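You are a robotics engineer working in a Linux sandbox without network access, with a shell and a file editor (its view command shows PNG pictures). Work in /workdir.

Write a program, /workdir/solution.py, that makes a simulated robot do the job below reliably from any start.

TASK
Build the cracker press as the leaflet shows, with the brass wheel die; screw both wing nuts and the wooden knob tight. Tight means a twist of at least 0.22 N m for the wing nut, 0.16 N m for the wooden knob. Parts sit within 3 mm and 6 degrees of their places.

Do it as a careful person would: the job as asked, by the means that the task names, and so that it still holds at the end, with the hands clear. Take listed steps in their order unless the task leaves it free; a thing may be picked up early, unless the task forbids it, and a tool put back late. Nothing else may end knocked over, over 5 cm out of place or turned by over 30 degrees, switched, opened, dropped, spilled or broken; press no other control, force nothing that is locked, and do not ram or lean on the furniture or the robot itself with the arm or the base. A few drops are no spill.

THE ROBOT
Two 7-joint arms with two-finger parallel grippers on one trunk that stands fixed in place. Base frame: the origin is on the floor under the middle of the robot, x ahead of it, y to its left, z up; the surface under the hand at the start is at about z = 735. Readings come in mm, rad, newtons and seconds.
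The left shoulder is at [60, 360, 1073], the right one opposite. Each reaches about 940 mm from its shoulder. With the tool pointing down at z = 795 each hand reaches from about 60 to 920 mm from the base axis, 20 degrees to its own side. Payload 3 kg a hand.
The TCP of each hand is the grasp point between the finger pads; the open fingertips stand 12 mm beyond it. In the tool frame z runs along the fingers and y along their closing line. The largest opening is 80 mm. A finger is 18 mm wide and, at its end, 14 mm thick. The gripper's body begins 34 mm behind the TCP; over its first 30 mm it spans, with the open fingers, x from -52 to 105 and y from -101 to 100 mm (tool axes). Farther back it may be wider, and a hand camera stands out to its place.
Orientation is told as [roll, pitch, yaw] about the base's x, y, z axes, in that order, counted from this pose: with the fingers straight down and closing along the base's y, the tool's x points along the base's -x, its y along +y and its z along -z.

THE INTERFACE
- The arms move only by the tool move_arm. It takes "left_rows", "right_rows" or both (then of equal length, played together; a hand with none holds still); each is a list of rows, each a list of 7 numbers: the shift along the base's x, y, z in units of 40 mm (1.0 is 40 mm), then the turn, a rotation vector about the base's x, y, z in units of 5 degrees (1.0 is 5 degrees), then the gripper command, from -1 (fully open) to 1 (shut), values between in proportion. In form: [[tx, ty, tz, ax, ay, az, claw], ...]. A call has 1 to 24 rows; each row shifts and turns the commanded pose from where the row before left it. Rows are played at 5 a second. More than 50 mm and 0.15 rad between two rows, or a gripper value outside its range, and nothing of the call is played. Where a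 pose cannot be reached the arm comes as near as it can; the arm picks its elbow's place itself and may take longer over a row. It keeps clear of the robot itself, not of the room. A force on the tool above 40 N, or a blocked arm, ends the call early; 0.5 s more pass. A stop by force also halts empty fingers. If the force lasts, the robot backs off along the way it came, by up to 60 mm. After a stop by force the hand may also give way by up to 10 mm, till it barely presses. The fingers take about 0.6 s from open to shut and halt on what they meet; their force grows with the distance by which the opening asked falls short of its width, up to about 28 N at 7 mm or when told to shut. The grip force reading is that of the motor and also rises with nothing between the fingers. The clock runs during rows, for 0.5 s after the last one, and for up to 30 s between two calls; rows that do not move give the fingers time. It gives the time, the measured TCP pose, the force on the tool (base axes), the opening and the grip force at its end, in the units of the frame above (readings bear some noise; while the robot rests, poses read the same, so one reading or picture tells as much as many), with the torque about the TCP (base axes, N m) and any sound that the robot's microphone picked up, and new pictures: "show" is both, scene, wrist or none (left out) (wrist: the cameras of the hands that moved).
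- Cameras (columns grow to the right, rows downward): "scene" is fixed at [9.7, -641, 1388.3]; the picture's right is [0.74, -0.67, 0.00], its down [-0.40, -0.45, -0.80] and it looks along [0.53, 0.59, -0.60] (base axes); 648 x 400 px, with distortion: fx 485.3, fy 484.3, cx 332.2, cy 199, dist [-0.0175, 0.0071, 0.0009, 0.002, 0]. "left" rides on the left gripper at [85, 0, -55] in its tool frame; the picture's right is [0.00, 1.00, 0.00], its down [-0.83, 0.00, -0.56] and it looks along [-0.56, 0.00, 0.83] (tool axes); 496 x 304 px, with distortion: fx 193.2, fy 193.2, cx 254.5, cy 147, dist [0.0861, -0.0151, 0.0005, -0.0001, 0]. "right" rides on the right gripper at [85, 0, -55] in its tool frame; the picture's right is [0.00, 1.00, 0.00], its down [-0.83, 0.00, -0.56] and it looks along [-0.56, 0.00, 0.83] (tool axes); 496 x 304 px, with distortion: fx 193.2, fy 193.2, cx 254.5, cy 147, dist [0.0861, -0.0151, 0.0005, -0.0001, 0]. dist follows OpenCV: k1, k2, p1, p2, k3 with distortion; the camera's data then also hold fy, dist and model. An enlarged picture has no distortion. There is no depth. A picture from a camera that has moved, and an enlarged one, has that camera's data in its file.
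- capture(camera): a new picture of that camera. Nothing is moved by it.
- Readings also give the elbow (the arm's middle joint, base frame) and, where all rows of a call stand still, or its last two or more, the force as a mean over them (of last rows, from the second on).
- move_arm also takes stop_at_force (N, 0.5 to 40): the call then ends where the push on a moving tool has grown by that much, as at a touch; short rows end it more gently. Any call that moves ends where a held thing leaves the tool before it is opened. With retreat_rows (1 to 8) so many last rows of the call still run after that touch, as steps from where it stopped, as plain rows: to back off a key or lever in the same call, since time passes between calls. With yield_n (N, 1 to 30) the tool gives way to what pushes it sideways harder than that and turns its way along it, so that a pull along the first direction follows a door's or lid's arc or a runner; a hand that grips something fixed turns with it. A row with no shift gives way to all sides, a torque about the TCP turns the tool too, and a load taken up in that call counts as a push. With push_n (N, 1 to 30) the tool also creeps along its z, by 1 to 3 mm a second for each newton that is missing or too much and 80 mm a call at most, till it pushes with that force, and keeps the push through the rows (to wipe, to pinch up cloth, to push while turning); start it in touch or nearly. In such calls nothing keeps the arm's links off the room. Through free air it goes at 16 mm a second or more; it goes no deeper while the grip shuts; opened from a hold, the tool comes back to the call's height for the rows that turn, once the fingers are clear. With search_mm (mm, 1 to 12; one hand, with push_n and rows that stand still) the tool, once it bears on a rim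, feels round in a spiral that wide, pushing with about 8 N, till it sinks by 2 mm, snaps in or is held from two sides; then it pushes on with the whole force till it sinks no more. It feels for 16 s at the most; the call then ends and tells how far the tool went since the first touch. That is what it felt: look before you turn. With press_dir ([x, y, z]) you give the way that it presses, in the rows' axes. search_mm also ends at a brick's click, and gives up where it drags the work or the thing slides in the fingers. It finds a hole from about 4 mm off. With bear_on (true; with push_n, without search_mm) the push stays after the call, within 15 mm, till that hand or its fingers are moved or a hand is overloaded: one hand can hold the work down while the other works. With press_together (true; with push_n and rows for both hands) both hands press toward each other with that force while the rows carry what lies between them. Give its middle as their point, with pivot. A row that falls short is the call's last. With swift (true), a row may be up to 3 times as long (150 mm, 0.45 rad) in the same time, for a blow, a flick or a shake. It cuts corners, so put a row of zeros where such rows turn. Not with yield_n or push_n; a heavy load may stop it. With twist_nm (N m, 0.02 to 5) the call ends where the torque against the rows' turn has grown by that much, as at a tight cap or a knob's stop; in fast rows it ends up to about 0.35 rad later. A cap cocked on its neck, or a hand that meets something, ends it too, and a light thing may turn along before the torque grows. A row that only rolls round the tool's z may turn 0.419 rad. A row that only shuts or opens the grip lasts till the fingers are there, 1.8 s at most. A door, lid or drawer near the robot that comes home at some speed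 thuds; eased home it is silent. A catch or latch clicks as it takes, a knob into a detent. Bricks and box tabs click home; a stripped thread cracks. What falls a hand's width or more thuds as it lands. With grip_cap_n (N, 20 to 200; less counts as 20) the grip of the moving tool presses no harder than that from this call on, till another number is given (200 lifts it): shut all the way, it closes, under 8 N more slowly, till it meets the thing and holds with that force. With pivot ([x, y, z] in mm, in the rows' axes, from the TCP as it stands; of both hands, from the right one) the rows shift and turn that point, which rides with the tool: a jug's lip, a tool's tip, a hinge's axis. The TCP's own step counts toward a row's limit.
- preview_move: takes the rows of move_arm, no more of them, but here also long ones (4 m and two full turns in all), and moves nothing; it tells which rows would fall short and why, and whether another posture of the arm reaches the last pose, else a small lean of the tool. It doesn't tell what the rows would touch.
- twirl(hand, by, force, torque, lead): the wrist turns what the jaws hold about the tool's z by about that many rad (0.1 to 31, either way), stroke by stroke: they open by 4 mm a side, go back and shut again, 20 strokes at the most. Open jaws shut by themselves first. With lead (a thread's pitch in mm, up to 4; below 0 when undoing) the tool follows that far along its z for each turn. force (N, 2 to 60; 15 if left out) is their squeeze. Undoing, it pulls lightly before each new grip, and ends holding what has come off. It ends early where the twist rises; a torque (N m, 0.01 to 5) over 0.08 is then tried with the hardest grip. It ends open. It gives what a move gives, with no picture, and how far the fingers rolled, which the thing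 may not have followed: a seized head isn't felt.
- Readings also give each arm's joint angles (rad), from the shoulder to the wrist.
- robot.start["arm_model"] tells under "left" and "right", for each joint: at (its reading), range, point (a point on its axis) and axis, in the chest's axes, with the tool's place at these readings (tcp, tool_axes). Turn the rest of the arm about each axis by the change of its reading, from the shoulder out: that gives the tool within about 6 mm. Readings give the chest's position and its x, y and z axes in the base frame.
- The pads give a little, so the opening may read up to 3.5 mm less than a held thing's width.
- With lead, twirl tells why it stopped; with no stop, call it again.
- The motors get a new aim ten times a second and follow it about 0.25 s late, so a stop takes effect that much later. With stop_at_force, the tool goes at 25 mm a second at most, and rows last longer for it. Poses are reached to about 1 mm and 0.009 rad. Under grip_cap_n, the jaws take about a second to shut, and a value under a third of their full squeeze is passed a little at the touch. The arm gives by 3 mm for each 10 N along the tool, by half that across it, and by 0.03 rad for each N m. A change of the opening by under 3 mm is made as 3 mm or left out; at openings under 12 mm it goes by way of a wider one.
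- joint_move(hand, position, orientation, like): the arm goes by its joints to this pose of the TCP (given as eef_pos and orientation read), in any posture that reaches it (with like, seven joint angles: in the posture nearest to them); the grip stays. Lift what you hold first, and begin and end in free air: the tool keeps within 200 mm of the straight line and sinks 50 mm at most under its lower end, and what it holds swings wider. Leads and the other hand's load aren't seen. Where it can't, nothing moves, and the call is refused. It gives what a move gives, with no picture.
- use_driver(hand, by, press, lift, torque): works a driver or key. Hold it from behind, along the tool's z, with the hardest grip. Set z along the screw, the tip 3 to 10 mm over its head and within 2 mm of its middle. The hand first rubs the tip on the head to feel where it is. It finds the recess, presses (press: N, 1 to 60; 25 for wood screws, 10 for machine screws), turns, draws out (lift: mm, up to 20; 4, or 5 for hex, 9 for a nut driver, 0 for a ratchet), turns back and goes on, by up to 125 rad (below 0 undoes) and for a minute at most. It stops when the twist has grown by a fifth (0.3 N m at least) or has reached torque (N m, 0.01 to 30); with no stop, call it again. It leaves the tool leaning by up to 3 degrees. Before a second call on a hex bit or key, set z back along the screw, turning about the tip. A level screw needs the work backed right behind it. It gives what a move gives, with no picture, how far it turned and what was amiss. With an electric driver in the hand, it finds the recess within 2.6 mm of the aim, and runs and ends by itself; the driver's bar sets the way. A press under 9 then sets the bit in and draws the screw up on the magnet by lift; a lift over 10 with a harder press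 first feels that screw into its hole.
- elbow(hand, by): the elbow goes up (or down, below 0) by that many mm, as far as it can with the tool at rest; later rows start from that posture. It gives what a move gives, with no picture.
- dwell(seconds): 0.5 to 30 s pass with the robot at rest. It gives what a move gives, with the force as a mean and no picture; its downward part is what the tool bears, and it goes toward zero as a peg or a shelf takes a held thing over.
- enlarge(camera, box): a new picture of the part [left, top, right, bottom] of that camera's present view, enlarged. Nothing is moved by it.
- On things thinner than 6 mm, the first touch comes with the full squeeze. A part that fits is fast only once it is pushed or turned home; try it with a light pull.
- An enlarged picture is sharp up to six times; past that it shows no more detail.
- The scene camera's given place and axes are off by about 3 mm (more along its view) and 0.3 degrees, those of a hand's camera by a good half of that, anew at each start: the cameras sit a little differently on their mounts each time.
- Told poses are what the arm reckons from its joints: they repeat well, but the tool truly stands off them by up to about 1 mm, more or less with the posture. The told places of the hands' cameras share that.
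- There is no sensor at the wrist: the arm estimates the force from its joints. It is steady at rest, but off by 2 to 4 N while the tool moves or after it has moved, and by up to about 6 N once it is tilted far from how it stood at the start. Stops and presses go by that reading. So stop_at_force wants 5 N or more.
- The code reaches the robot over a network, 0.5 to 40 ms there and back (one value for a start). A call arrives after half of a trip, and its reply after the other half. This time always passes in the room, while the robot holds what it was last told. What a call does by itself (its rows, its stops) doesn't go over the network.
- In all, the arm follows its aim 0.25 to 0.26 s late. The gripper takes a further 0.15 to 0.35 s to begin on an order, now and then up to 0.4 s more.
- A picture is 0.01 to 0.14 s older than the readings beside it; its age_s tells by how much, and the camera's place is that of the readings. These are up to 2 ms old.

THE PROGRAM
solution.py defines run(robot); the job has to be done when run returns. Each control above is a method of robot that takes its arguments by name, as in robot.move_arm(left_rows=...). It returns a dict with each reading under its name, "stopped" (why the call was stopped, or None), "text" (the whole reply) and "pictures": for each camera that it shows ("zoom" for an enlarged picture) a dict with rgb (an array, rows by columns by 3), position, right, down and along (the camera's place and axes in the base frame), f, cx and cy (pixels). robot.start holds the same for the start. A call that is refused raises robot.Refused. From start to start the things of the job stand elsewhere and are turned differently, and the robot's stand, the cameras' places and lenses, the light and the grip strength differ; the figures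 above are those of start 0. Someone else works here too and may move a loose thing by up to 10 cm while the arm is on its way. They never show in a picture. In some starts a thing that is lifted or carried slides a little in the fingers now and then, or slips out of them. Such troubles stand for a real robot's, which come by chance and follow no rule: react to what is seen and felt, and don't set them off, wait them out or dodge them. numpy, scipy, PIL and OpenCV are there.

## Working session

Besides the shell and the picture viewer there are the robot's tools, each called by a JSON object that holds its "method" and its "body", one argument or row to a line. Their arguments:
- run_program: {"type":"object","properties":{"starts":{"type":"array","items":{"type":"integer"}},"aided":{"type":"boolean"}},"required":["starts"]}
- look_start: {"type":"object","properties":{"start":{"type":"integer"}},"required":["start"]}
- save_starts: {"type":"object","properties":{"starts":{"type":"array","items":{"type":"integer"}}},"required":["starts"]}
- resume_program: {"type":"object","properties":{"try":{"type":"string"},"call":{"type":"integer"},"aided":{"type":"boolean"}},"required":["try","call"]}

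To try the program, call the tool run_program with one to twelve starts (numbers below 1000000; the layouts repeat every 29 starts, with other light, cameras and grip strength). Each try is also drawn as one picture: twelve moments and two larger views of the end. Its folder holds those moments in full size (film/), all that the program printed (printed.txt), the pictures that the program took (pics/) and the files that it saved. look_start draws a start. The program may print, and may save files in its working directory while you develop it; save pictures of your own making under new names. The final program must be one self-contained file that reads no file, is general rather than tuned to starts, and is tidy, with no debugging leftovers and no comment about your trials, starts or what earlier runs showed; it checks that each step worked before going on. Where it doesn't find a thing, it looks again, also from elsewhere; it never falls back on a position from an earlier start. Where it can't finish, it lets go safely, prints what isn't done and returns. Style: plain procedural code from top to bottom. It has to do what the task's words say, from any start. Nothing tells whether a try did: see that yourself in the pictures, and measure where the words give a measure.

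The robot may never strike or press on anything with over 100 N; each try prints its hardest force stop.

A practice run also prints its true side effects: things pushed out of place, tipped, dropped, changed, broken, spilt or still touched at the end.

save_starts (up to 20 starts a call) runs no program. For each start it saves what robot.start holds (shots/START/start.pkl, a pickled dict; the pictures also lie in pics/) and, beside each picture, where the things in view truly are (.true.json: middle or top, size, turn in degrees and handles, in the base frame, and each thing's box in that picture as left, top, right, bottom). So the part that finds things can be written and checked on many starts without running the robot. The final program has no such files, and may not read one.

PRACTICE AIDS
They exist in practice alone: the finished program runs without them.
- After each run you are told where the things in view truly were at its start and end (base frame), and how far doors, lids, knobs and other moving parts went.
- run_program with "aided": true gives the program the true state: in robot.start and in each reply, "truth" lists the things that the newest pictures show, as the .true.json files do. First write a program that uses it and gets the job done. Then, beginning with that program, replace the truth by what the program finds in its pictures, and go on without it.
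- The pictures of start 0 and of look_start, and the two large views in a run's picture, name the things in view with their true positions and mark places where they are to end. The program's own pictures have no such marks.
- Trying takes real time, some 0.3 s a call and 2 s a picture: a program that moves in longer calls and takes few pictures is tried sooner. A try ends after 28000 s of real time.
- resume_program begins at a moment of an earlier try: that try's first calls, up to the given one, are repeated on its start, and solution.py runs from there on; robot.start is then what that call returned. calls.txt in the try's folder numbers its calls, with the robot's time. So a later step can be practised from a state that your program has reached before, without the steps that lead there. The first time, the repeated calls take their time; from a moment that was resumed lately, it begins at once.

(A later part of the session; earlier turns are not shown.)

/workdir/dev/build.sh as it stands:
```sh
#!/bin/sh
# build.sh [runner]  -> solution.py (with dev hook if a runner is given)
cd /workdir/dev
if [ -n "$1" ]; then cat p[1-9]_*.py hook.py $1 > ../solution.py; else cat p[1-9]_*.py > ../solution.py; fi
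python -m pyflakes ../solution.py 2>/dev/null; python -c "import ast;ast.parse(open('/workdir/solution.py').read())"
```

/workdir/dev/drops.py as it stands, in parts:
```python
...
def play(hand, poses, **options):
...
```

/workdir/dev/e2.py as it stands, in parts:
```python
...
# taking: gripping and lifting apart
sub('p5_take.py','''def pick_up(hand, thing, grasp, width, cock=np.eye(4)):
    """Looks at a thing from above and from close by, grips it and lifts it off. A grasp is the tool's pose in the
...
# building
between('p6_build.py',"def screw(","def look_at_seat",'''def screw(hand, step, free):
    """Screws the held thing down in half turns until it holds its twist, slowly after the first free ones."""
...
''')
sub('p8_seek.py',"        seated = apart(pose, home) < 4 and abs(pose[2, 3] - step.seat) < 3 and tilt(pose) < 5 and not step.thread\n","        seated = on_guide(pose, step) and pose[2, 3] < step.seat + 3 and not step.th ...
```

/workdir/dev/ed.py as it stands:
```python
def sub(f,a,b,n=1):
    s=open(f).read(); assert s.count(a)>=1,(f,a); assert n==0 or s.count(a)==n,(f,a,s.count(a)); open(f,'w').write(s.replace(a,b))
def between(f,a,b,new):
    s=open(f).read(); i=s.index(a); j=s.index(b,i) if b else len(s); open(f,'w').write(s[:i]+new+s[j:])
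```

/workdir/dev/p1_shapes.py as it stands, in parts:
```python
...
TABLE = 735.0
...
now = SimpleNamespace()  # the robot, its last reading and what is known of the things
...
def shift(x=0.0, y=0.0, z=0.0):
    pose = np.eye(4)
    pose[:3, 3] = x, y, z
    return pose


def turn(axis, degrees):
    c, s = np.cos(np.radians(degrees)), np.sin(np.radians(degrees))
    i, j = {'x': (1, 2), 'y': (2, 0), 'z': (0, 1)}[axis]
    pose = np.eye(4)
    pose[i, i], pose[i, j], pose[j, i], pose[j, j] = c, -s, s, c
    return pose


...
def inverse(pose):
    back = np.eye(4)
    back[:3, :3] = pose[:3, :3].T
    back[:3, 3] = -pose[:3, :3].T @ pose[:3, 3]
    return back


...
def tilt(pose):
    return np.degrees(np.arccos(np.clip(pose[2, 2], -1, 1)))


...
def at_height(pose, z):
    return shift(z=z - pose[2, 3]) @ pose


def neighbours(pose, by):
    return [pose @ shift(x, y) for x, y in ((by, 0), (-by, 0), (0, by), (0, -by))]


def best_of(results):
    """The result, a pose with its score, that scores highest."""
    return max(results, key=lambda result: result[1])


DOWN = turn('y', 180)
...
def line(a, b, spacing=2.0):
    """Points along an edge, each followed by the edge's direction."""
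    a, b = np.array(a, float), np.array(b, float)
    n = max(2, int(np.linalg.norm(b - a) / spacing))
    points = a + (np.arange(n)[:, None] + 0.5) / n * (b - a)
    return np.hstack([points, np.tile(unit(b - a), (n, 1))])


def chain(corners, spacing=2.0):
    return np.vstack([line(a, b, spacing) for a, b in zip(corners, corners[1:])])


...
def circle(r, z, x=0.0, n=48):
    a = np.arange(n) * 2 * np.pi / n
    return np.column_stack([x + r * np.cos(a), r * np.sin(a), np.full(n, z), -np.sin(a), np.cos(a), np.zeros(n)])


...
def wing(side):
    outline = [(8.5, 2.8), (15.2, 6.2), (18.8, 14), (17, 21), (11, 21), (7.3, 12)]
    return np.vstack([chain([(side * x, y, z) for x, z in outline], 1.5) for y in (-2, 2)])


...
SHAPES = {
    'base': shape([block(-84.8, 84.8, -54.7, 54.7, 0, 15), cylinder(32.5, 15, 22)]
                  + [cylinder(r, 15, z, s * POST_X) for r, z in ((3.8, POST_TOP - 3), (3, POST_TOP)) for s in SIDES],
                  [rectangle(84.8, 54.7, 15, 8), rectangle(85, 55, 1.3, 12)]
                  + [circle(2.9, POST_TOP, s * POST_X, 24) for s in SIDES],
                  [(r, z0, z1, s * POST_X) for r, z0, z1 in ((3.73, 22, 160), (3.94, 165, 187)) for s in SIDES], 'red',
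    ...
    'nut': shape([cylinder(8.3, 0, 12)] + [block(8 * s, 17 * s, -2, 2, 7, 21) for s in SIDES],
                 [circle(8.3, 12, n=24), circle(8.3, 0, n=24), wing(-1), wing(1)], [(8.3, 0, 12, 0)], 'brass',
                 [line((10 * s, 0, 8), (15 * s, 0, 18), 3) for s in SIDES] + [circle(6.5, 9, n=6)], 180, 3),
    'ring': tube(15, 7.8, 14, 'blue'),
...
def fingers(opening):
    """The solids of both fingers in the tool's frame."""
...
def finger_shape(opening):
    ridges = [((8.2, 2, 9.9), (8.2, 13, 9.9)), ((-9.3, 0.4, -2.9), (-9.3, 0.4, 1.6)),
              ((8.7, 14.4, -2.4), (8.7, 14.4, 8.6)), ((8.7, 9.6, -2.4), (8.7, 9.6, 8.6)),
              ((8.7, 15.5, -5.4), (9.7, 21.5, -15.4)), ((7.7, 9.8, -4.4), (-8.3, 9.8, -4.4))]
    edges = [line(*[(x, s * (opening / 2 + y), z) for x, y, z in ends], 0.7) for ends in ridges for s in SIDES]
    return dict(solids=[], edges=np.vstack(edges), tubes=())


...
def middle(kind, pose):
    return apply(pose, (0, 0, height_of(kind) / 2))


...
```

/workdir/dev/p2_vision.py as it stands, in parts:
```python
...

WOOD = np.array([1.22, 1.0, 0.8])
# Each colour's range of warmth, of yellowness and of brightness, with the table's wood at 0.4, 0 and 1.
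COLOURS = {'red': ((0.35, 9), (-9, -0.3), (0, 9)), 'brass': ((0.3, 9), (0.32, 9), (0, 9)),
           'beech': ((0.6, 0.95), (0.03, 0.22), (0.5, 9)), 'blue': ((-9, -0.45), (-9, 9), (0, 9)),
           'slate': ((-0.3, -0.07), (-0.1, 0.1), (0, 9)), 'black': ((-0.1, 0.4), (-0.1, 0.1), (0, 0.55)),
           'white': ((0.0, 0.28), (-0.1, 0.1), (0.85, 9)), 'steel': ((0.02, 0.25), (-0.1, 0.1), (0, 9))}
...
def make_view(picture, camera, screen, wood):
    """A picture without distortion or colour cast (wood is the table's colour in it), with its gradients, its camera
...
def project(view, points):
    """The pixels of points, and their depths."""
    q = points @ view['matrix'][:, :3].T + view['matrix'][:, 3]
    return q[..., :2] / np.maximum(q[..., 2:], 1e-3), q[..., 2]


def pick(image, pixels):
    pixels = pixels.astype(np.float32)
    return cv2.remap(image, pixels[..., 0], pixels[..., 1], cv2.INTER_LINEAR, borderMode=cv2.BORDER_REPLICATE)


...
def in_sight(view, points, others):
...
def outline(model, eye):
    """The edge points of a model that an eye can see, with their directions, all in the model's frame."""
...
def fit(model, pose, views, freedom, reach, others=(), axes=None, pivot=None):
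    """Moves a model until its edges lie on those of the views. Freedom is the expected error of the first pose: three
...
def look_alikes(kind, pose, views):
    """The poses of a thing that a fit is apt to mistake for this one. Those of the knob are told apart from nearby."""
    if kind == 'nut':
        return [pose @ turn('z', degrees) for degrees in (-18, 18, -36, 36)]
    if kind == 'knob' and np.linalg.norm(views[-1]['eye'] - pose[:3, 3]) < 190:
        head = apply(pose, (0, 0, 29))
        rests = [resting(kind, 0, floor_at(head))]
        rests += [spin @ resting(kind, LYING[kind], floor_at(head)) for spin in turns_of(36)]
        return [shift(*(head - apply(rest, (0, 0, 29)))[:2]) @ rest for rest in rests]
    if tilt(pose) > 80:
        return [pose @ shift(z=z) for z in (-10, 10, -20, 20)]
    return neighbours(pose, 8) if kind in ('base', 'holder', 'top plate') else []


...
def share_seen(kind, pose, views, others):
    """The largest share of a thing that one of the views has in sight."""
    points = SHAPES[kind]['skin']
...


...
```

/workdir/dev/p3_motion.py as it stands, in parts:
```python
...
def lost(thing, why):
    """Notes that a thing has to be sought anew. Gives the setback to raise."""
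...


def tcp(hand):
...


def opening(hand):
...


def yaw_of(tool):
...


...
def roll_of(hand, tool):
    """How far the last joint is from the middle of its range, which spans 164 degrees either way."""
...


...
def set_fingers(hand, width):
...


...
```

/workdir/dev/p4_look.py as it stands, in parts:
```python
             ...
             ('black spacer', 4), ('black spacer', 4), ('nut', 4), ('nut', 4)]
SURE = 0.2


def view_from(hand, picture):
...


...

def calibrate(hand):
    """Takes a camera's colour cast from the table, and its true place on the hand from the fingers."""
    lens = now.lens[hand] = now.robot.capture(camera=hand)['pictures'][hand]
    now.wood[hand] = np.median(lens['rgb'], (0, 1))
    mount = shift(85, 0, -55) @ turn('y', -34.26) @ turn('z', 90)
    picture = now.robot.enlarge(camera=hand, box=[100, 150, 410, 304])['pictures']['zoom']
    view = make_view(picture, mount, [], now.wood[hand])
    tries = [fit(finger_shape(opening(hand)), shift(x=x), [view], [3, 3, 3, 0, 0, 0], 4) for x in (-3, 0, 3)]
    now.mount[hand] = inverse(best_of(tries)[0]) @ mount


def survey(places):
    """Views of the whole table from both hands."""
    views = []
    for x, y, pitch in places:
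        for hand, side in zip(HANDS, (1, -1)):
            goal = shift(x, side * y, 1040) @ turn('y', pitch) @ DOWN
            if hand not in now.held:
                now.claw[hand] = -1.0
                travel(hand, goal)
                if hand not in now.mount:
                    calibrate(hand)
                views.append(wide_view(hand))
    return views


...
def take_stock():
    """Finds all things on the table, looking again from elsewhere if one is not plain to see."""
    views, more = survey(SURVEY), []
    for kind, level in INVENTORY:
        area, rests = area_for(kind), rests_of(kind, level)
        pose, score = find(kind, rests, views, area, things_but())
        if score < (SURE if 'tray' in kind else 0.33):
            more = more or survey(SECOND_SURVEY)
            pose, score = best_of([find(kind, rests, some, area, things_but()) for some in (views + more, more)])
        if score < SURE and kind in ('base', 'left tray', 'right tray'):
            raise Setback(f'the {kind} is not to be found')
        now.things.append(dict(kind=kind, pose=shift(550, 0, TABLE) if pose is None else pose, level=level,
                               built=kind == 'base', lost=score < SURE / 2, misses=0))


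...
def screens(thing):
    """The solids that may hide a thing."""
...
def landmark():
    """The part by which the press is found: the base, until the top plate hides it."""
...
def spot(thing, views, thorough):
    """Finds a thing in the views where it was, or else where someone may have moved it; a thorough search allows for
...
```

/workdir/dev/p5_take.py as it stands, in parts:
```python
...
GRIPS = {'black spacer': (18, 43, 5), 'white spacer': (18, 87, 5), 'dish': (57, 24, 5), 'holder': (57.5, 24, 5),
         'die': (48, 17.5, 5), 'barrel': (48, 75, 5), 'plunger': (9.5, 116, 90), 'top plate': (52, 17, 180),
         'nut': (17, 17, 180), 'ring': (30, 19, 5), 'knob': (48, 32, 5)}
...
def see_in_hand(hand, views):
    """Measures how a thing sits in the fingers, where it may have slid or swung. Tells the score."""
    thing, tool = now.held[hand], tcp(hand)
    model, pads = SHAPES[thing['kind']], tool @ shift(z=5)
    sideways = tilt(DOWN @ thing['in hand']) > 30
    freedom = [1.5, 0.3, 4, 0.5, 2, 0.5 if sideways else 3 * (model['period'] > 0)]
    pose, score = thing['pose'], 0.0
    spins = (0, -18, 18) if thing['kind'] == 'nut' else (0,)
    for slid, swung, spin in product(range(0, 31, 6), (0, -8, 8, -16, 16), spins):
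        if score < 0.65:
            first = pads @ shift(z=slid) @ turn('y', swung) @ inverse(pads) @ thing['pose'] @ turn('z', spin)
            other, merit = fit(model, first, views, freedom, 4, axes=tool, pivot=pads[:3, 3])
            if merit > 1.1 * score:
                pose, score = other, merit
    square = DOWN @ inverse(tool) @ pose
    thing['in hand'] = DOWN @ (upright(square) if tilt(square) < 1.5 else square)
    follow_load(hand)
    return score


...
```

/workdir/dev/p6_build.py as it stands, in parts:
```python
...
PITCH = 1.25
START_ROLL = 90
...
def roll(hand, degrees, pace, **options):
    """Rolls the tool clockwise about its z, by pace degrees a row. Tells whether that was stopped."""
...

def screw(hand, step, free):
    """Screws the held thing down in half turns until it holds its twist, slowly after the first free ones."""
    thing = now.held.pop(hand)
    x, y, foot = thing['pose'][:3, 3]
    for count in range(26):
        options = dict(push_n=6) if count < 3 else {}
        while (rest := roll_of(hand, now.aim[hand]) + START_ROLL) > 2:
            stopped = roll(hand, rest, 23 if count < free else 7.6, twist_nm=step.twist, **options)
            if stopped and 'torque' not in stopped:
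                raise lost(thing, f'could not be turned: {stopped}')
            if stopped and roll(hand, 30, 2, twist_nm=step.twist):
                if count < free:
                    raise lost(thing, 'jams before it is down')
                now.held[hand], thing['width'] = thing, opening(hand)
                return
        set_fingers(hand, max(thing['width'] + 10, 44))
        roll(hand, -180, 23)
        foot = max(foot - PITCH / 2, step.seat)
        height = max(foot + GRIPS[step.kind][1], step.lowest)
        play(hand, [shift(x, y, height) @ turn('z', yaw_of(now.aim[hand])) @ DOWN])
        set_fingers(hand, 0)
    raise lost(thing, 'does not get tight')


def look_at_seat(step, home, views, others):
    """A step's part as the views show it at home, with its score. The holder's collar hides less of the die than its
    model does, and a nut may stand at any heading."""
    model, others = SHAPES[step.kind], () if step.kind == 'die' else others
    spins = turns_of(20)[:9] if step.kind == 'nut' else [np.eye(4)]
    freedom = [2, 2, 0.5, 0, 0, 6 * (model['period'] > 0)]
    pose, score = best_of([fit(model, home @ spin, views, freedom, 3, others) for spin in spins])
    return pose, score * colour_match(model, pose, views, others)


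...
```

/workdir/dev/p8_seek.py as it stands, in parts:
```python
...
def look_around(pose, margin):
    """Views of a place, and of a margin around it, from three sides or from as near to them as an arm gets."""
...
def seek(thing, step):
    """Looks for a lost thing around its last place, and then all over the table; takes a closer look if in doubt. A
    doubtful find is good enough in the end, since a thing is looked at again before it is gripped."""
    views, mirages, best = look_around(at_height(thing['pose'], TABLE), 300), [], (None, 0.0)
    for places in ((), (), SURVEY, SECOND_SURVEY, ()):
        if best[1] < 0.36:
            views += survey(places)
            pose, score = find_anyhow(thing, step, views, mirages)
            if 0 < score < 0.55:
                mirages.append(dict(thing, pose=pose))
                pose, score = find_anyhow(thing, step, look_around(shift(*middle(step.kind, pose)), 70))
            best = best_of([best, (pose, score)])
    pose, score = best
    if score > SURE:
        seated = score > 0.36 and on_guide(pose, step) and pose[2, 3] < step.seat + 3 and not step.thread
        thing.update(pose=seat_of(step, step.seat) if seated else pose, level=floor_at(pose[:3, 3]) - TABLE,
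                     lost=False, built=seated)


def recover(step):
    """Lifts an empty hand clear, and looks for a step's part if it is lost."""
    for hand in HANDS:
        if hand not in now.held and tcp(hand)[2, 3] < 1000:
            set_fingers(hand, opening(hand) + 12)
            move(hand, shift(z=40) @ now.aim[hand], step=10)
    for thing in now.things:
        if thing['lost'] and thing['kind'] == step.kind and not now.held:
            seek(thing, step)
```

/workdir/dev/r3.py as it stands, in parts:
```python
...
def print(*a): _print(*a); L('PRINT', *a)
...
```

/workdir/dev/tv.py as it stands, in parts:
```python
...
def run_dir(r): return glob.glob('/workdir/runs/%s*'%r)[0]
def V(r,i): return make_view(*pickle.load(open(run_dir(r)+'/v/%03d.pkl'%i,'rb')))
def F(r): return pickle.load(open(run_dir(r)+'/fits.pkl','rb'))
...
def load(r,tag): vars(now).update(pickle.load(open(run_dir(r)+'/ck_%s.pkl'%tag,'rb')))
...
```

```bash
cd /workdir/dev; cp p[1-9]_*.py bak/; cat > e.py <<'EOF'
from ed import *
# colour cast
between('p4_look.py', 'def calibrate(hand):', 'def survey(', '''def wood_in(view):
    """The colour of the table in a view: that of the warmer half of its top, but for the warmest things on it."""
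    points = np.array([(x, y, TABLE) for x in range(330, 700, 8) for y in range(-460, 461, 8)])
    colours = pick(view['rgb'], project(view, points[in_sight(view, points, [])])[0][None])[0] + 1
    order = np.argsort(colours[:, 0] / colours[:, 2])
    return np.median(colours[order[int(0.5 * len(order)):int(0.85 * len(order))]], 0)


def calibrate(hand):
    """Takes a camera's colour cast from the table, and its true place on the hand from the fingers."""
    now.lens[hand] = now.robot.capture(camera=hand)['pictures'][hand]
    now.mount[hand], now.wood[hand] = MOUNT, WOOD
    now.wood[hand] = wood_in(view_from(hand, now.lens[hand]))
    picture = now.robot.enlarge(camera=hand, box=[100, 150, 410, 304])['pictures']['zoom']
    view = make_view(picture, MOUNT, [], now.wood[hand])
    tries = [fit(finger_shape(opening(hand)), shift(x=x), [view], [3, 3, 3, 0, 0, 0], 4) for x in (-3, 0, 3)]
    now.mount[hand] = inverse(best_of(tries)[0]) @ MOUNT


''')
sub('p4_look.py', "SURE = 0.2\n", "SURE = 0.2\nMOUNT = shift(85, 0, -55) @ turn('y', -34.26) @ turn('z', 90)  # where a camera is meant to sit on its hand\n")
sub('p2_vision.py', "WOOD = np.array([1.22, 1.0, 0.8])", "WOOD = np.array([1.32, 1.08, 0.82])")
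sub('p2_vision.py', "with the table's wood at 0.4, 0 and 1.", "with the table's wood at 0.47, 0.07 and 1.1.")
sub('p2_vision.py', "'slate': ((-0.3, -0.07), (-0.1, 0.1), (0, 9))", "'slate': ((-0.3, -0.03), (-0.13, 0.1), (0, 9))")
# nut model
sub('p1_shapes.py', """    return np.vstack([chain([(side * x, y, z) for x, z in outline], 1.5) for y in (-2, 2)])
""", """    flanks = [chain([(side * x, y, z) for x, z in outline], 2) for y in (-2, 2)]
    return np.vstack(flanks + [line((side * x, -2, z), (side * x, 2, z), 1) for x, z in outline[2:5]])
""")
sub('p1_shapes.py', """                 [circle(8.3, 12, n=24), circle(8.3, 0, n=24), wing(-1), wing(1)], [(8.3, 0, 12, 0)], 'brass',
""", """                 [circle(8.3, 12, n=32), circle(4.6, 12, n=16), circle(8.3, 0, n=32), wing(-1), wing(1)],
                 [(8.3, 0, 12, 0)], 'brass',
""")
sub('p2_vision.py', "for degrees in (-18, 18, -36, 36)]\n", "for degrees in (-18, 18, -36, 36)] + neighbours(pose, 4)\n")
sub('p5_take.py', """    spins = (0, -18, 18) if thing['kind'] == 'nut' else (0,)
    for slid, swung, spin in product(range(0, 31, 6), (0, -8, 8, -16, 16), spins):
        if score < 0.65:
            first = pads @ shift(z=slid) @ turn('y', swung) @ inverse(pads) @ thing['pose'] @ turn('z', spin)
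""", """    guesses = [pose] + (look_alikes('nut', pose, views) if thing['kind'] == 'nut' else [])
    for slid, swung, guess in product(range(0, 31, 6), (0, -8, 8, -16, 16), guesses):
        if score < 0.65 or slid == swung == 0:
            first = pads @ shift(z=slid) @ turn('y', swung) @ inverse(pads) @ guess
""")
# screwing
between('p6_build.py', 'def screw(hand, step, free):', 'def look_at_seat(', '''def half_turn(hand, thing, step, pace, **options):
    """Turns the held thing clockwise as far as the wrist goes. Tells whether it got tight."""
    while (rest := roll_of(hand, now.aim[hand]) + START_ROLL) > 2:
        stopped = roll(hand, rest, pace, twist_nm=step.twist, **options)
        if stopped and 'torque' not in stopped:
            raise lost(thing, f'could not be turned: {stopped}')
        if stopped and roll(hand, 30, 2, twist_nm=step.twist):
            return True
    return False


def screw(hand, step, free):
    """Screws the held thing down in half turns until it holds its twist, slowly after the first free ones. A hand that
    is off the thread's axis is pulled round it, which shows where the axis is."""
    thing = now.held.pop(hand)
    axis, foot = thing['pose'][:2, 3], thing['pose'][2, 3]
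    for count in range(26):
        aim, start = now.aim[hand], tcp(hand)
        if half_turn(hand, thing, step, 23 if count < free else 7.6, **(dict(push_n=6) if count < 3 else {})):
            if count < free:
                raise lost(thing, 'jams before it is down')
            now.held[hand], thing['width'] = thing, opening(hand)
            return
        if roll_of(hand, start) > START_ROLL - 30:
            axis = 0.3 * axis + 0.35 * (start + tcp(hand))[:2, 3]
        set_fingers(hand, max(thing['width'] + 12, 46))
        now.aim[hand][:2, 3], foot = aim[:2, 3], max(foot - PITCH / 2, step.seat)
        centred = shift(*axis, max(foot + GRIPS[step.kind][1], step.lowest)) @ turn('z', yaw_of(now.aim[hand])) @ DOWN
        play(hand, [centred @ turn('z', -22.5 * k) for k in range(9)])
        play(hand, [centred @ turn('z', -180)])
        set_fingers(hand, 0)
        if abs(opening(hand) - thing['width']) > 3:
            raise lost(thing, 'does not lie between the fingers as it did')
    raise lost(thing, 'does not get tight')


''')
sub('p8_seek.py', """    views, mirages, best = look_around(at_height(thing['pose'], TABLE), 300), [], (None, 0.0)
""", """    views, mirages, best = look_around(at_height(thing['pose'], TABLE), 300), [], (None, 0.0)
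    if share_seen(landmark()['kind'], landmark()['pose'], views, screens(landmark())) > 0.5:
        spot(landmark(), views, False)
""")
EOF
python e.py
cat > reg.py <<'EOF'
# offline regression of take_stock on logged surveys: reg.py half
from tv import *
import os,sys,tv
seen=set(); n=0
for d in sorted(glob.glob('/workdir/runs/0[23]*'),reverse=True):
    s=int(d.split('start')[1].split('_')[0])
    if s in seen or not os.path.exists(d+'/ck_stock.pkl') and s!=44 or not os.path.exists(d+'/v/010.pkl'): continue
    seen.add(s); n+=1
    if n%2!=int(sys.argv[1]): continue
    r=os.path.basename(d); load(r,'stock' if s!=44 else 'fail'); old=now.things; raw=[]
    ids=[2,4,5,6,7,8,9,10] if len(glob.glob(d+'/v/*.pkl'))and pickle.load(open(d+'/v/001.pkl','rb'))[2]==[] else [3,6,7,8,9,10,11,12]
    raw=[pickle.load(open(d+'/v/%03d.pkl'%i,'rb')) for i in ids]
    wood=[wood_in(make_view(*raw[k][:3],WOOD)) for k in (0,1)]
    views=[make_view(*x[:3],wood[k%2]) for k,x in enumerate(raw)]
    more=[]; tv.survey=lambda p: (more.append(1),views)[1]
    scores=[]; _f=tv.find
    def ff(kind,*a):
        p,sc=_f(kind,*a); scores.append((kind,sc)); return p,sc
    tv.find=ff; now.things=[]; t=time.process_time()
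    try: take_stock()
    except Setback as e: print(e)
    tv.find=_f; bad=[]
    for th in now.things:
        c=[o for o in old if o['kind']==th['kind']]
        if c:
            e=min(np.linalg.norm(middle(th['kind'],th['pose'])-middle(o['kind'],o['pose'])) for o in c)
            if e>3: bad.append((th['kind'],round(e)))
    print(s,'again' if len(more)>1 else '',bad,' '.join('%s%.2f'%(k[:2],v) for k,v in scores),'cpu %.0f'%(time.process_time()-t),flush=True)
EOF
(timeout 570 python reg.py 0 > o0.txt 2>&1 &) ; timeout 570 python reg.py 1 > o1.txt 2>&1; sleep 5; cat o0.txt o1.txt
```

```text
76  [] le0.63 ba0.63 le0.43 ri0.48 ri0.87 di0.74 to0.64 ho0.55 kn0.62 wh0.54 wh0.54 pl0.57 ba0.49 sp0.62 di0.58 bl0.40 bl0.39 nu0.42 nu0.38 cpu 48
44 again [] le0.80 ba0.63 le0.45 ri0.45 ri0.82 di0.73 to0.63 ho0.64 kn0.37 wh0.49 wh0.35 pl0.40 ba0.25 ba0.25 ba0.25 sp0.60 di0.65 bl0.50 bl0.47 nu0.46 nu0.39 cpu 59
32  [] le0.80 ba0.70 le0.40 ri0.43 ri0.80 di0.75 to0.76 ho0.67 kn0.46 wh0.60 wh0.59 pl0.43 ba0.47 sp0.57 di0.63 bl0.56 bl0.48 nu0.53 nu0.49 cpu 47
30  [] le0.67 ba0.66 le0.47 ri0.43 ri0.84 di0.73 to0.78 ho0.71 kn0.47 wh0.65 wh0.64 pl0.52 ba0.54 sp0.66 di0.63 bl0.62 bl0.61 nu0.58 nu0.57 cpu 42
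47  [] le0.63 ba0.73 le0.43 ri0.49 ri0.85 di0.77 to0.69 ho0.70 kn0.67 wh0.66 wh0.65 pl0.58 ba0.52 sp0.69 di0.65 bl0.49 bl0.47 nu0.55 nu0.51 cpu 46
45  [] le0.66 ba0.70 le0.40 ri0.48 ri0.86 di0.63 to0.86 ho0.71 kn0.59 wh0.70 wh0.67 pl0.45 ba0.53 sp0.66 di0.74 bl0.68 bl0.45 nu0.48 nu0.48 cpu 42
18  [] le0.73 ba0.66 le0.44 ri0.47 ri0.88 di0.72 to0.65 ho0.67 kn0.65 wh0.63 wh0.63 pl0.61 ba0.46 sp0.65 di0.66 bl0.49 bl0.48 nu0.44 nu0.40 cpu 54
16  [] le0.73 ba0.70 le0.41 ri0.47 ri0.85 di0.66 to0.79 ho0.55 kn0.64 wh0.67 wh0.66 pl0.54 ba0.53 sp0.52 di0.50 bl0.48 bl0.47 nu0.55 nu0.46 cpu 41
7  [] le0.62 ba0.71 le0.49 ri0.42 ri0.83 di0.86 to0.68 ho0.66 kn0.51 wh0.62 wh0.58 pl0.62 ba0.49 sp0.61 di0.63 bl0.54 bl0.50 nu0.62 nu0.60 cpu 42
0  [] le0.68 ba0.71 le0.39 ri0.44 ri0.85 di0.79 to0.50 ho0.67 kn0.59 wh0.64 wh0.62 pl0.54 ba0.59 sp0.65 di0.65 bl0.61 bl0.59 nu0.54 nu0.42 cpu 51
2  [] le0.67 ba0.65 le0.50 ri0.55 ri0.79 di0.77 to0.77 ho0.67 kn0.51 wh0.60 wh0.55 pl0.56 ba0.38 sp0.68 di0.64 bl0.64 bl0.60 nu0.45 nu0.37 cpu 57
77  [] le0.69 ba0.69 le0.44 ri0.53 ri0.83 di0.77 to0.77 ho0.70 kn0.59 wh0.66 wh0.61 pl0.60 ba0.44 sp0.63 di0.72 bl0.52 bl0.48 nu0.56 nu0.55 cpu 40
75  [] le0.67 ba0.62 le0.40 ri0.48 ri0.73 di0.59 to0.75 ho0.68 kn0.59 wh0.61 wh0.55 pl0.58 ba0.40 sp0.70 di0.59 bl0.57 bl0.46 nu0.55 nu0.52 cpu 39
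38  [] le0.70 ba0.66 le0.48 ri0.48 ri0.86 di0.70 to0.86 ho0.75 kn0.63 wh0.70 wh0.66 pl0.54 ba0.49 sp0.60 di0.64 bl0.67 bl0.64 nu0.59 nu0.57 cpu 39
31  [('leaflet', 7)] le0.76 ba0.73 le0.48 ri0.57 ri0.81 di0.80 to0.78 ho0.64 kn0.49 wh0.59 wh0.56 pl0.59 ba0.37 sp0.69 di0.60 bl0.60 bl0.57 nu0.48 nu0.46 cpu 44
48  [] le0.84 ba0.73 le0.43 ri0.50 ri0.83 di0.76 to0.77 ho0.68 kn0.47 wh0.57 wh0.57 pl0.64 ba0.41 sp0.63 di0.68 bl0.46 bl0.44 nu0.57 nu0.48 cpu 46
46 again [('leaflet', 9)] le0.59 ba0.61 le0.41 ri0.46 ri0.65 di0.49 to0.69 ho0.48 kn0.62 wh0.52 wh0.51 pl0.61 ba0.30 ba0.30 ba0.30 sp0.47 di0.36 bl0.52 bl0.43 nu0.50 nu0.48 cpu 58
19  [] le0.69 ba0.71 le0.43 ri0.50 ri0.83 di0.74 to0.79 ho0.68 kn0.50 wh0.58 wh0.55 pl0.64 ba0.41 sp0.56 di0.67 bl0.49 bl0.46 nu0.55 nu0.50 cpu 45
17  [] le0.59 ba0.58 le0.44 ri0.46 ri0.69 di0.53 to0.76 ho0.68 kn0.54 wh0.58 wh0.51 pl0.60 ba0.35 sp0.56 di0.63 bl0.59 bl0.52 nu0.50 nu0.41 cpu 46
8  [('leaflet', 6)] le0.65 ba0.73 le0.48 ri0.45 ri0.84 di0.70 to0.73 ho0.71 kn0.54 wh0.68 wh0.64 pl0.59 ba0.43 sp0.62 di0.73 bl0.66 bl0.63 nu0.53 nu0.48 cpu 47
15 again [] le0.85 ba0.68 le0.50 ri0.49 ri0.81 di0.74 to0.74 ho0.65 kn0.50 wh0.62 wh0.55 pl0.55 ba0.29 ba0.29 ba0.29 sp0.66 di0.66 bl0.55 bl0.53 nu0.48 nu0.47 cpu 58
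9  [] le0.72 ba0.62 le0.47 ri0.41 ri0.86 di0.68 to0.85 ho0.69 kn0.60 wh0.69 wh0.64 pl0.53 ba0.43 sp0.63 di0.61 bl0.64 bl0.60 nu0.51 nu0.49 cpu 48
```

```bash
cd /workdir/dev; cat > t2.py <<'EOF'
from tv import *
import re
N=SHAPES['nut']
for r in ['033_start75','033_start77','033_start30','033_start38','033_start76','032_start46','029_start9','030_start7']:
    f=F(r); errs={}
    for l in open(run_dir(r)+'/log.txt'):
        m=re.search(r'fit#(\d+) nut .* err \[([^\]]*)\]',l)
        if m: errs[int(m.group(1))]=np.array(m.group(2).split(),float)
    best={}
    for k,x in enumerate(f):
        if x['kind']=='nut' and len(x['views'])<=2 and k in errs and x['score']>0.42:
            key=tuple(x['views'])
            if key not in best or x['score']>f[best[key]]['score']: best[key]=k
    for key,k in list(best.items())[:14]:
        x=f[k]; true=middle('nut',x['out'])-errs[k]
        if np.linalg.norm(errs[k])>9: continue
        views=[V(r,i) for i in key]; out=[]
        for p in [x['out']]+neighbours(x['out'],4)[:2]:
            o,s=fit(N,p,views,x['freedom'],x['reach'],x['others'],x['axes'],x['pivot']); out.append('%.2f(%.1f)'%(s,np.linalg.norm((middle('nut',o)-true)[:2])))
        print(r[-7:],key,'t%d z%d'%(tilt(x['out']),x['out'][2,3]),'old %.2f(%.1f)'%(x['score'],np.linalg.norm(errs[k][:2])),*out)
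EOF
python t2.py | awk 'NR<=95'
```

```text
start75 (47,) t90 z749 old 0.70(1.1) 0.59(1.2) 0.59(1.2) 0.38(4.3)
start75 (65,) t90 z749 old 0.54(4.2) 0.61(4.3) 0.61(3.0) 0.61(5.6)
start75 (101,) t89 z749 old 0.67(1.4) 0.55(1.2) 0.55(1.1) 0.27(6.3)
start75 (101, 102) t90 z749 old 0.71(0.9) 0.62(0.9) 0.61(1.0) 0.61(0.8)
start75 (102,) t90 z749 old 0.82(0.9) 0.74(0.9) 0.72(1.0) 0.74(0.9)
start75 (103,) t89 z778 old 0.82(0.4) 0.78(0.4) 0.25(3.8) 0.25(3.5)
start75 (104,) t0 z741 old 0.69(0.5) 0.73(0.5) 0.39(5.1) 0.55(4.2)
start75 (104, 105) t0 z741 old 0.68(0.2) 0.72(0.2) 0.37(4.9) 0.42(4.0)
start75 (105,) t0 z741 old 0.78(0.6) 0.79(0.5) 0.36(5.3) 0.35(3.5)
start75 (108, 110) t0 z946 old 0.72(0.6) 0.70(0.5) 0.67(1.8) 0.68(1.7)
start75 (112,) t0 z908 old 0.79(0.6) 0.79(0.7) 0.51(1.2) 0.79(0.6)
start75 (113,) t89 z749 old 0.66(0.5) 0.57(0.6) 0.57(0.2) 0.57(0.9)
start75 (113, 114) t90 z749 old 0.73(0.6) 0.66(0.6) 0.65(0.8) 0.54(0.9)
start75 (114,) t90 z749 old 0.81(0.6) 0.77(0.6) 0.24(1.8) 0.21(4.7)
start77 (50,) t89 z744 old 0.76(2.0) 0.65(2.0) 0.63(2.3) 0.65(1.9)
start77 (68,) t89 z752 old 0.63(3.0) 0.63(3.0) 0.63(4.0) 0.53(0.4)
start77 (104,) t89 z747 old 0.73(1.1) 0.61(1.0) 0.61(0.4) 0.60(1.8)
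start77 (104, 105) t89 z750 old 0.77(0.5) 0.70(0.6) 0.69(1.4) 0.65(0.5)
start77 (105,) t89 z749 old 0.85(0.4) 0.81(0.3) 0.18(5.6) 0.21(2.8)
start77 (106,) t90 z780 old 0.69(1.2) 0.71(1.1) 0.37(4.2) 0.43(4.1)
start77 (107,) t0 z733 old 0.63(1.0) 0.74(1.1) 0.53(5.0) 0.45(3.1)
start77 (107, 108) t0 z735 old 0.73(0.5) 0.78(0.5) 0.40(4.3) 0.40(4.3)
start77 (108,) t0 z734 old 0.80(1.0) 0.83(0.8) 0.37(7.2) 0.49(3.9)
start77 (111, 113) t0 z973 old 0.73(0.9) 0.76(1.0) 0.76(2.1) 0.72(0.7)
start77 (115,) t0 z908 old 0.85(0.5) 0.83(0.5) 0.36(3.7) 0.32(6.7)
start77 (116,) t91 z740 old 0.64(1.1) 0.55(1.1) 0.55(0.9) 0.56(1.5)
start77 (116, 117) t91 z743 old 0.69(0.1) 0.60(0.1) 0.58(0.9) 0.23(2.5)
start77 (117,) t91 z743 old 0.78(0.1) 0.69(0.1) 0.21(2.9) 0.36(1.2)
start30 (13,) t90 z743 old 0.63(1.1) 0.59(1.3) 0.22(7.0) 0.39(3.0)
start30 (31,) t89 z744 old 0.61(1.5) 0.59(1.4) 0.30(5.7) 0.59(1.4)
start30 (40,) t90 z743 old 0.62(1.3) 0.59(1.2) 0.28(5.2) 0.59(1.1)
start30 (47,) t90 z749 old 0.80(0.4) 0.75(0.4) 0.74(0.4) 0.25(0.9)
start30 (49,) t90 z743 old 0.58(1.6) 0.54(1.5) 0.32(2.2) 0.54(1.5)
start30 (58,) t90 z743 old 0.63(1.0) 0.63(0.9) 0.30(3.6) 0.63(0.9)
start30 (65,) t89 z748 old 0.76(1.1) 0.71(0.7) 0.70(1.9) 0.71(0.2)
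start30 (76,) t89 z740 old 0.76(1.1) 0.75(1.2) 0.30(3.8) 0.75(1.2)
start30 (101,) t90 z749 old 0.66(1.1) 0.56(1.0) 0.20(4.4) 0.56(0.3)
start30 (101, 102) t90 z751 old 0.71(0.2) 0.65(0.3) 0.58(1.0) 0.63(1.2)
start30 (102,) t89 z750 old 0.80(1.0) 0.76(0.7) 0.12(4.1) 0.17(5.5)
start30 (106,) t91 z749 old 0.69(0.4) 0.59(0.4) 0.59(0.8) 0.59(0.1)
start30 (106, 107) t90 z750 old 0.73(0.2) 0.68(0.4) 0.67(1.1) 0.65(0.7)
start30 (107,) t90 z749 old 0.84(0.8) 0.79(0.6) 0.18(3.3) 0.13(4.1)
start38 (47,) t0 z739 old 0.70(1.1) 0.74(0.9) 0.42(8.1) 0.48(4.6)
start38 (65,) t0 z739 old 0.65(1.9) 0.64(2.0) 0.64(2.0) 0.64(2.0)
start38 (101,) t0 z742 old 0.86(0.3) 0.78(0.3) 0.33(5.6) 0.47(5.5)
start38 (101, 102) t0 z741 old 0.74(0.3) 0.78(0.3) 0.49(4.7) 0.47(4.5)
start38 (102,) t0 z741 old 0.79(0.6) 0.79(0.5) 0.39(4.7) 0.46(4.3)
start38 (105, 107) t0 z972 old 0.72(1.6) 0.74(1.5) 0.73(2.6) 0.71(0.5)
start38 (109,) t0 z908 old 0.82(1.5) 0.79(1.4) 0.77(1.1) 0.33(3.6)
start38 (110,) t0 z738 old 0.68(1.0) 0.75(1.0) 0.58(4.9) 0.44(4.1)
start38 (110, 111) t0 z741 old 0.74(0.3) 0.79(0.1) 0.46(6.3) 0.46(4.1)
start38 (111,) t0 z741 old 0.82(0.4) 0.82(0.2) 0.40(6.7) 0.47(3.8)
start38 (114, 116) t0 z945 old 0.75(1.0) 0.74(0.8) 0.73(1.9) 0.54(1.2)
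start38 (118,) t0 z908 old 0.80(1.2) 0.80(1.3) 0.62(0.9) 0.80(1.4)
start76 (13,) t90 z743 old 0.52(5.2) 0.47(5.0) 0.30(1.8) 0.49(4.1)
start76 (22,) t89 z743 old 0.45(1.1) 0.48(1.0) 0.48(1.1) 0.47(1.1)
start76 (55,) t0 z737 old 0.67(2.0) 0.73(2.2) 0.55(6.1) 0.44(2.1)
start76 (64,) t90 z740 old 0.69(3.1) 0.62(3.1) 0.62(3.1) 0.61(3.2)
start76 (75,) t90 z743 old 0.65(0.8) 0.61(0.8) 0.62(0.9) 0.50(5.0)
start76 (84,) t90 z738 old 0.53(3.2) 0.50(2.6) 0.48(3.2) 0.50(1.5)
start76 (103,) t90 z743 old 0.54(0.4) 0.48(0.3) 0.49(0.1) 0.34(3.8)
start76 (112,) t0 z740 old 0.68(0.1) 0.74(0.1) 0.52(4.7) 0.47(4.7)
start76 (112, 113) t0 z741 old 0.72(0.7) 0.74(0.6) 0.45(4.5) 0.42(4.4)
start76 (113,) t0 z741 old 0.80(0.8) 0.81(0.8) 0.40(7.2) 0.36(4.2)
start76 (116, 118) t0 z945 old 0.73(1.5) 0.70(1.3) 0.70(2.4) 0.70(0.2)
start76 (120,) t0 z908 old 0.81(0.7) 0.81(0.8) 0.80(0.4) 0.25(6.8)
start76 (121,) t89 z743 old 0.58(0.4) 0.50(0.4) 0.19(4.2) 0.37(0.6)
start76 (121, 122) t90 z743 old 0.70(0.7) 0.63(0.6) 0.63(0.6) 0.63(0.6)
start46 (68,) t90 z749 old 0.69(0.8) 0.59(0.9) 0.59(0.9) 0.38(4.7)
start46 (86,) t89 z751 old 0.56(5.4) 0.64(5.5) 0.61(1.0) 0.65(6.9)
start46 (148,) t89 z746 old 0.68(2.0) 0.56(1.6) 0.56(1.6) 0.56(1.5)
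start46 (148, 149) t89 z749 old 0.72(1.4) 0.65(1.4) 0.63(1.5) 0.64(1.2)
start46 (149,) t89 z749 old 0.84(1.4) 0.77(1.4) 0.35(2.6) 0.28(4.5)
start46 (150,) t88 z776 old 0.66(1.9) 0.69(2.1) 0.27(4.0) 0.22(4.1)
start46 (154,) t89 z749 old 0.71(1.7) 0.59(1.8) 0.60(1.3) 0.32(3.5)
start46 (154, 155) t89 z750 old 0.76(2.0) 0.67(2.0) 0.62(0.8) 0.66(3.2)
start46 (155,) t89 z749 old 0.86(0.6) 0.80(0.7) 0.28(2.8) 0.19(2.3)
start46 (156,) t90 z780 old 0.82(1.5) 0.82(1.3) 0.19(4.1) 0.17(3.8)
start46 (157,) t89 z749 old 0.69(1.8) 0.59(1.9) 0.59(1.7) 0.59(2.3)
start46 (157, 158) t0 z741 old 0.67(0.8) 0.69(0.9) 0.43(5.0) 0.39(4.2)
start46 (158,) t0 z740 old 0.75(0.9) 0.74(0.9) 0.37(7.3) 0.34(4.1)
start46 (161, 163) t0 z945 old 0.74(0.4) 0.68(0.6) 0.66(1.8) 0.66(1.0)
_start9 (47,) t0 z739 old 0.68(1.3) 0.72(1.4) 0.46(6.3) 0.43(6.0)
_start9 (65,) t0 z738 old 0.62(1.8) 0.60(1.8) 0.61(1.8) 0.61(1.8)
_start9 (101,) t0 z741 old 0.90(1.3) 0.76(1.3) 0.76(1.3) 0.45(6.2)
_start9 (101, 102) t0 z741 old 0.46(3.4) 0.38(4.8) 0.32(8.1) 0.66(1.4)
_start9 (102,) t0 z740 old 0.80(1.1) 0.81(1.1) 0.42(6.0) 0.44(5.4)
_start9 (105, 107) t0 z972 old 0.71(3.2) 0.74(1.8) 0.69(4.0) 0.74(0.6)
_start9 (110,) t0 z740 old 0.57(1.4) 0.67(1.4) 0.53(2.8) 0.38(6.7)
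_start9 (110, 111) t0 z741 old 0.62(1.3) 0.68(1.3) 0.44(3.2) 0.39(5.8)
_start9 (111,) t0 z740 old 0.77(0.9) 0.78(0.9) 0.41(3.8) 0.45(5.3)
_start9 (114, 116) t0 z946 old 0.72(1.2) 0.73(1.4) 0.73(2.6) 0.71(0.3)
_start9 (118,) t0 z908 old 0.79(0.9) 0.78(1.1) 0.20(3.8) 0.78(1.2)
_start7 (57,) t90 z744 old 0.66(1.0) 0.59(0.9) 0.61(1.2) 0.57(0.8)
_start7 (66,) t90 z747 old 0.79(1.4) 0.73(1.3) 0.71(2.1) 0.72(1.6)
```

```bash
cd /workdir/dev; cat > e.py <<'EOF'
from ed import *
sub('p8_seek.py', """    pose, score = best
    if score > SURE:""", """    pose, score = best
    thing['sought in vain'] += score <= SURE
    if score > SURE:""")
sub('p8_seek.py', "if thing['lost'] and thing['kind'] == step.kind and not now.held:", "if thing['lost'] and thing['kind'] == step.kind and thing['sought in vain'] < 3 and not now.held:")
EOF
python e.py; sed -i "s/thing\['sought in vain'\]/thing['vain']/g" p8_seek.py; sed -i "s/misses=0))/misses=0, vain=0))/" p4_look.py; grep -n "vain" p*.py; ./build.sh r1.py
```

```text
p4_look.py:107:                               built=kind == 'base', lost=score < SURE / 2, misses=0, vain=0))
p8_seek.py:48:    thing['vain'] += score <= SURE
p8_seek.py:62:        if thing['lost'] and thing['kind'] == step.kind and thing['vain'] < 3 and not now.held:
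```

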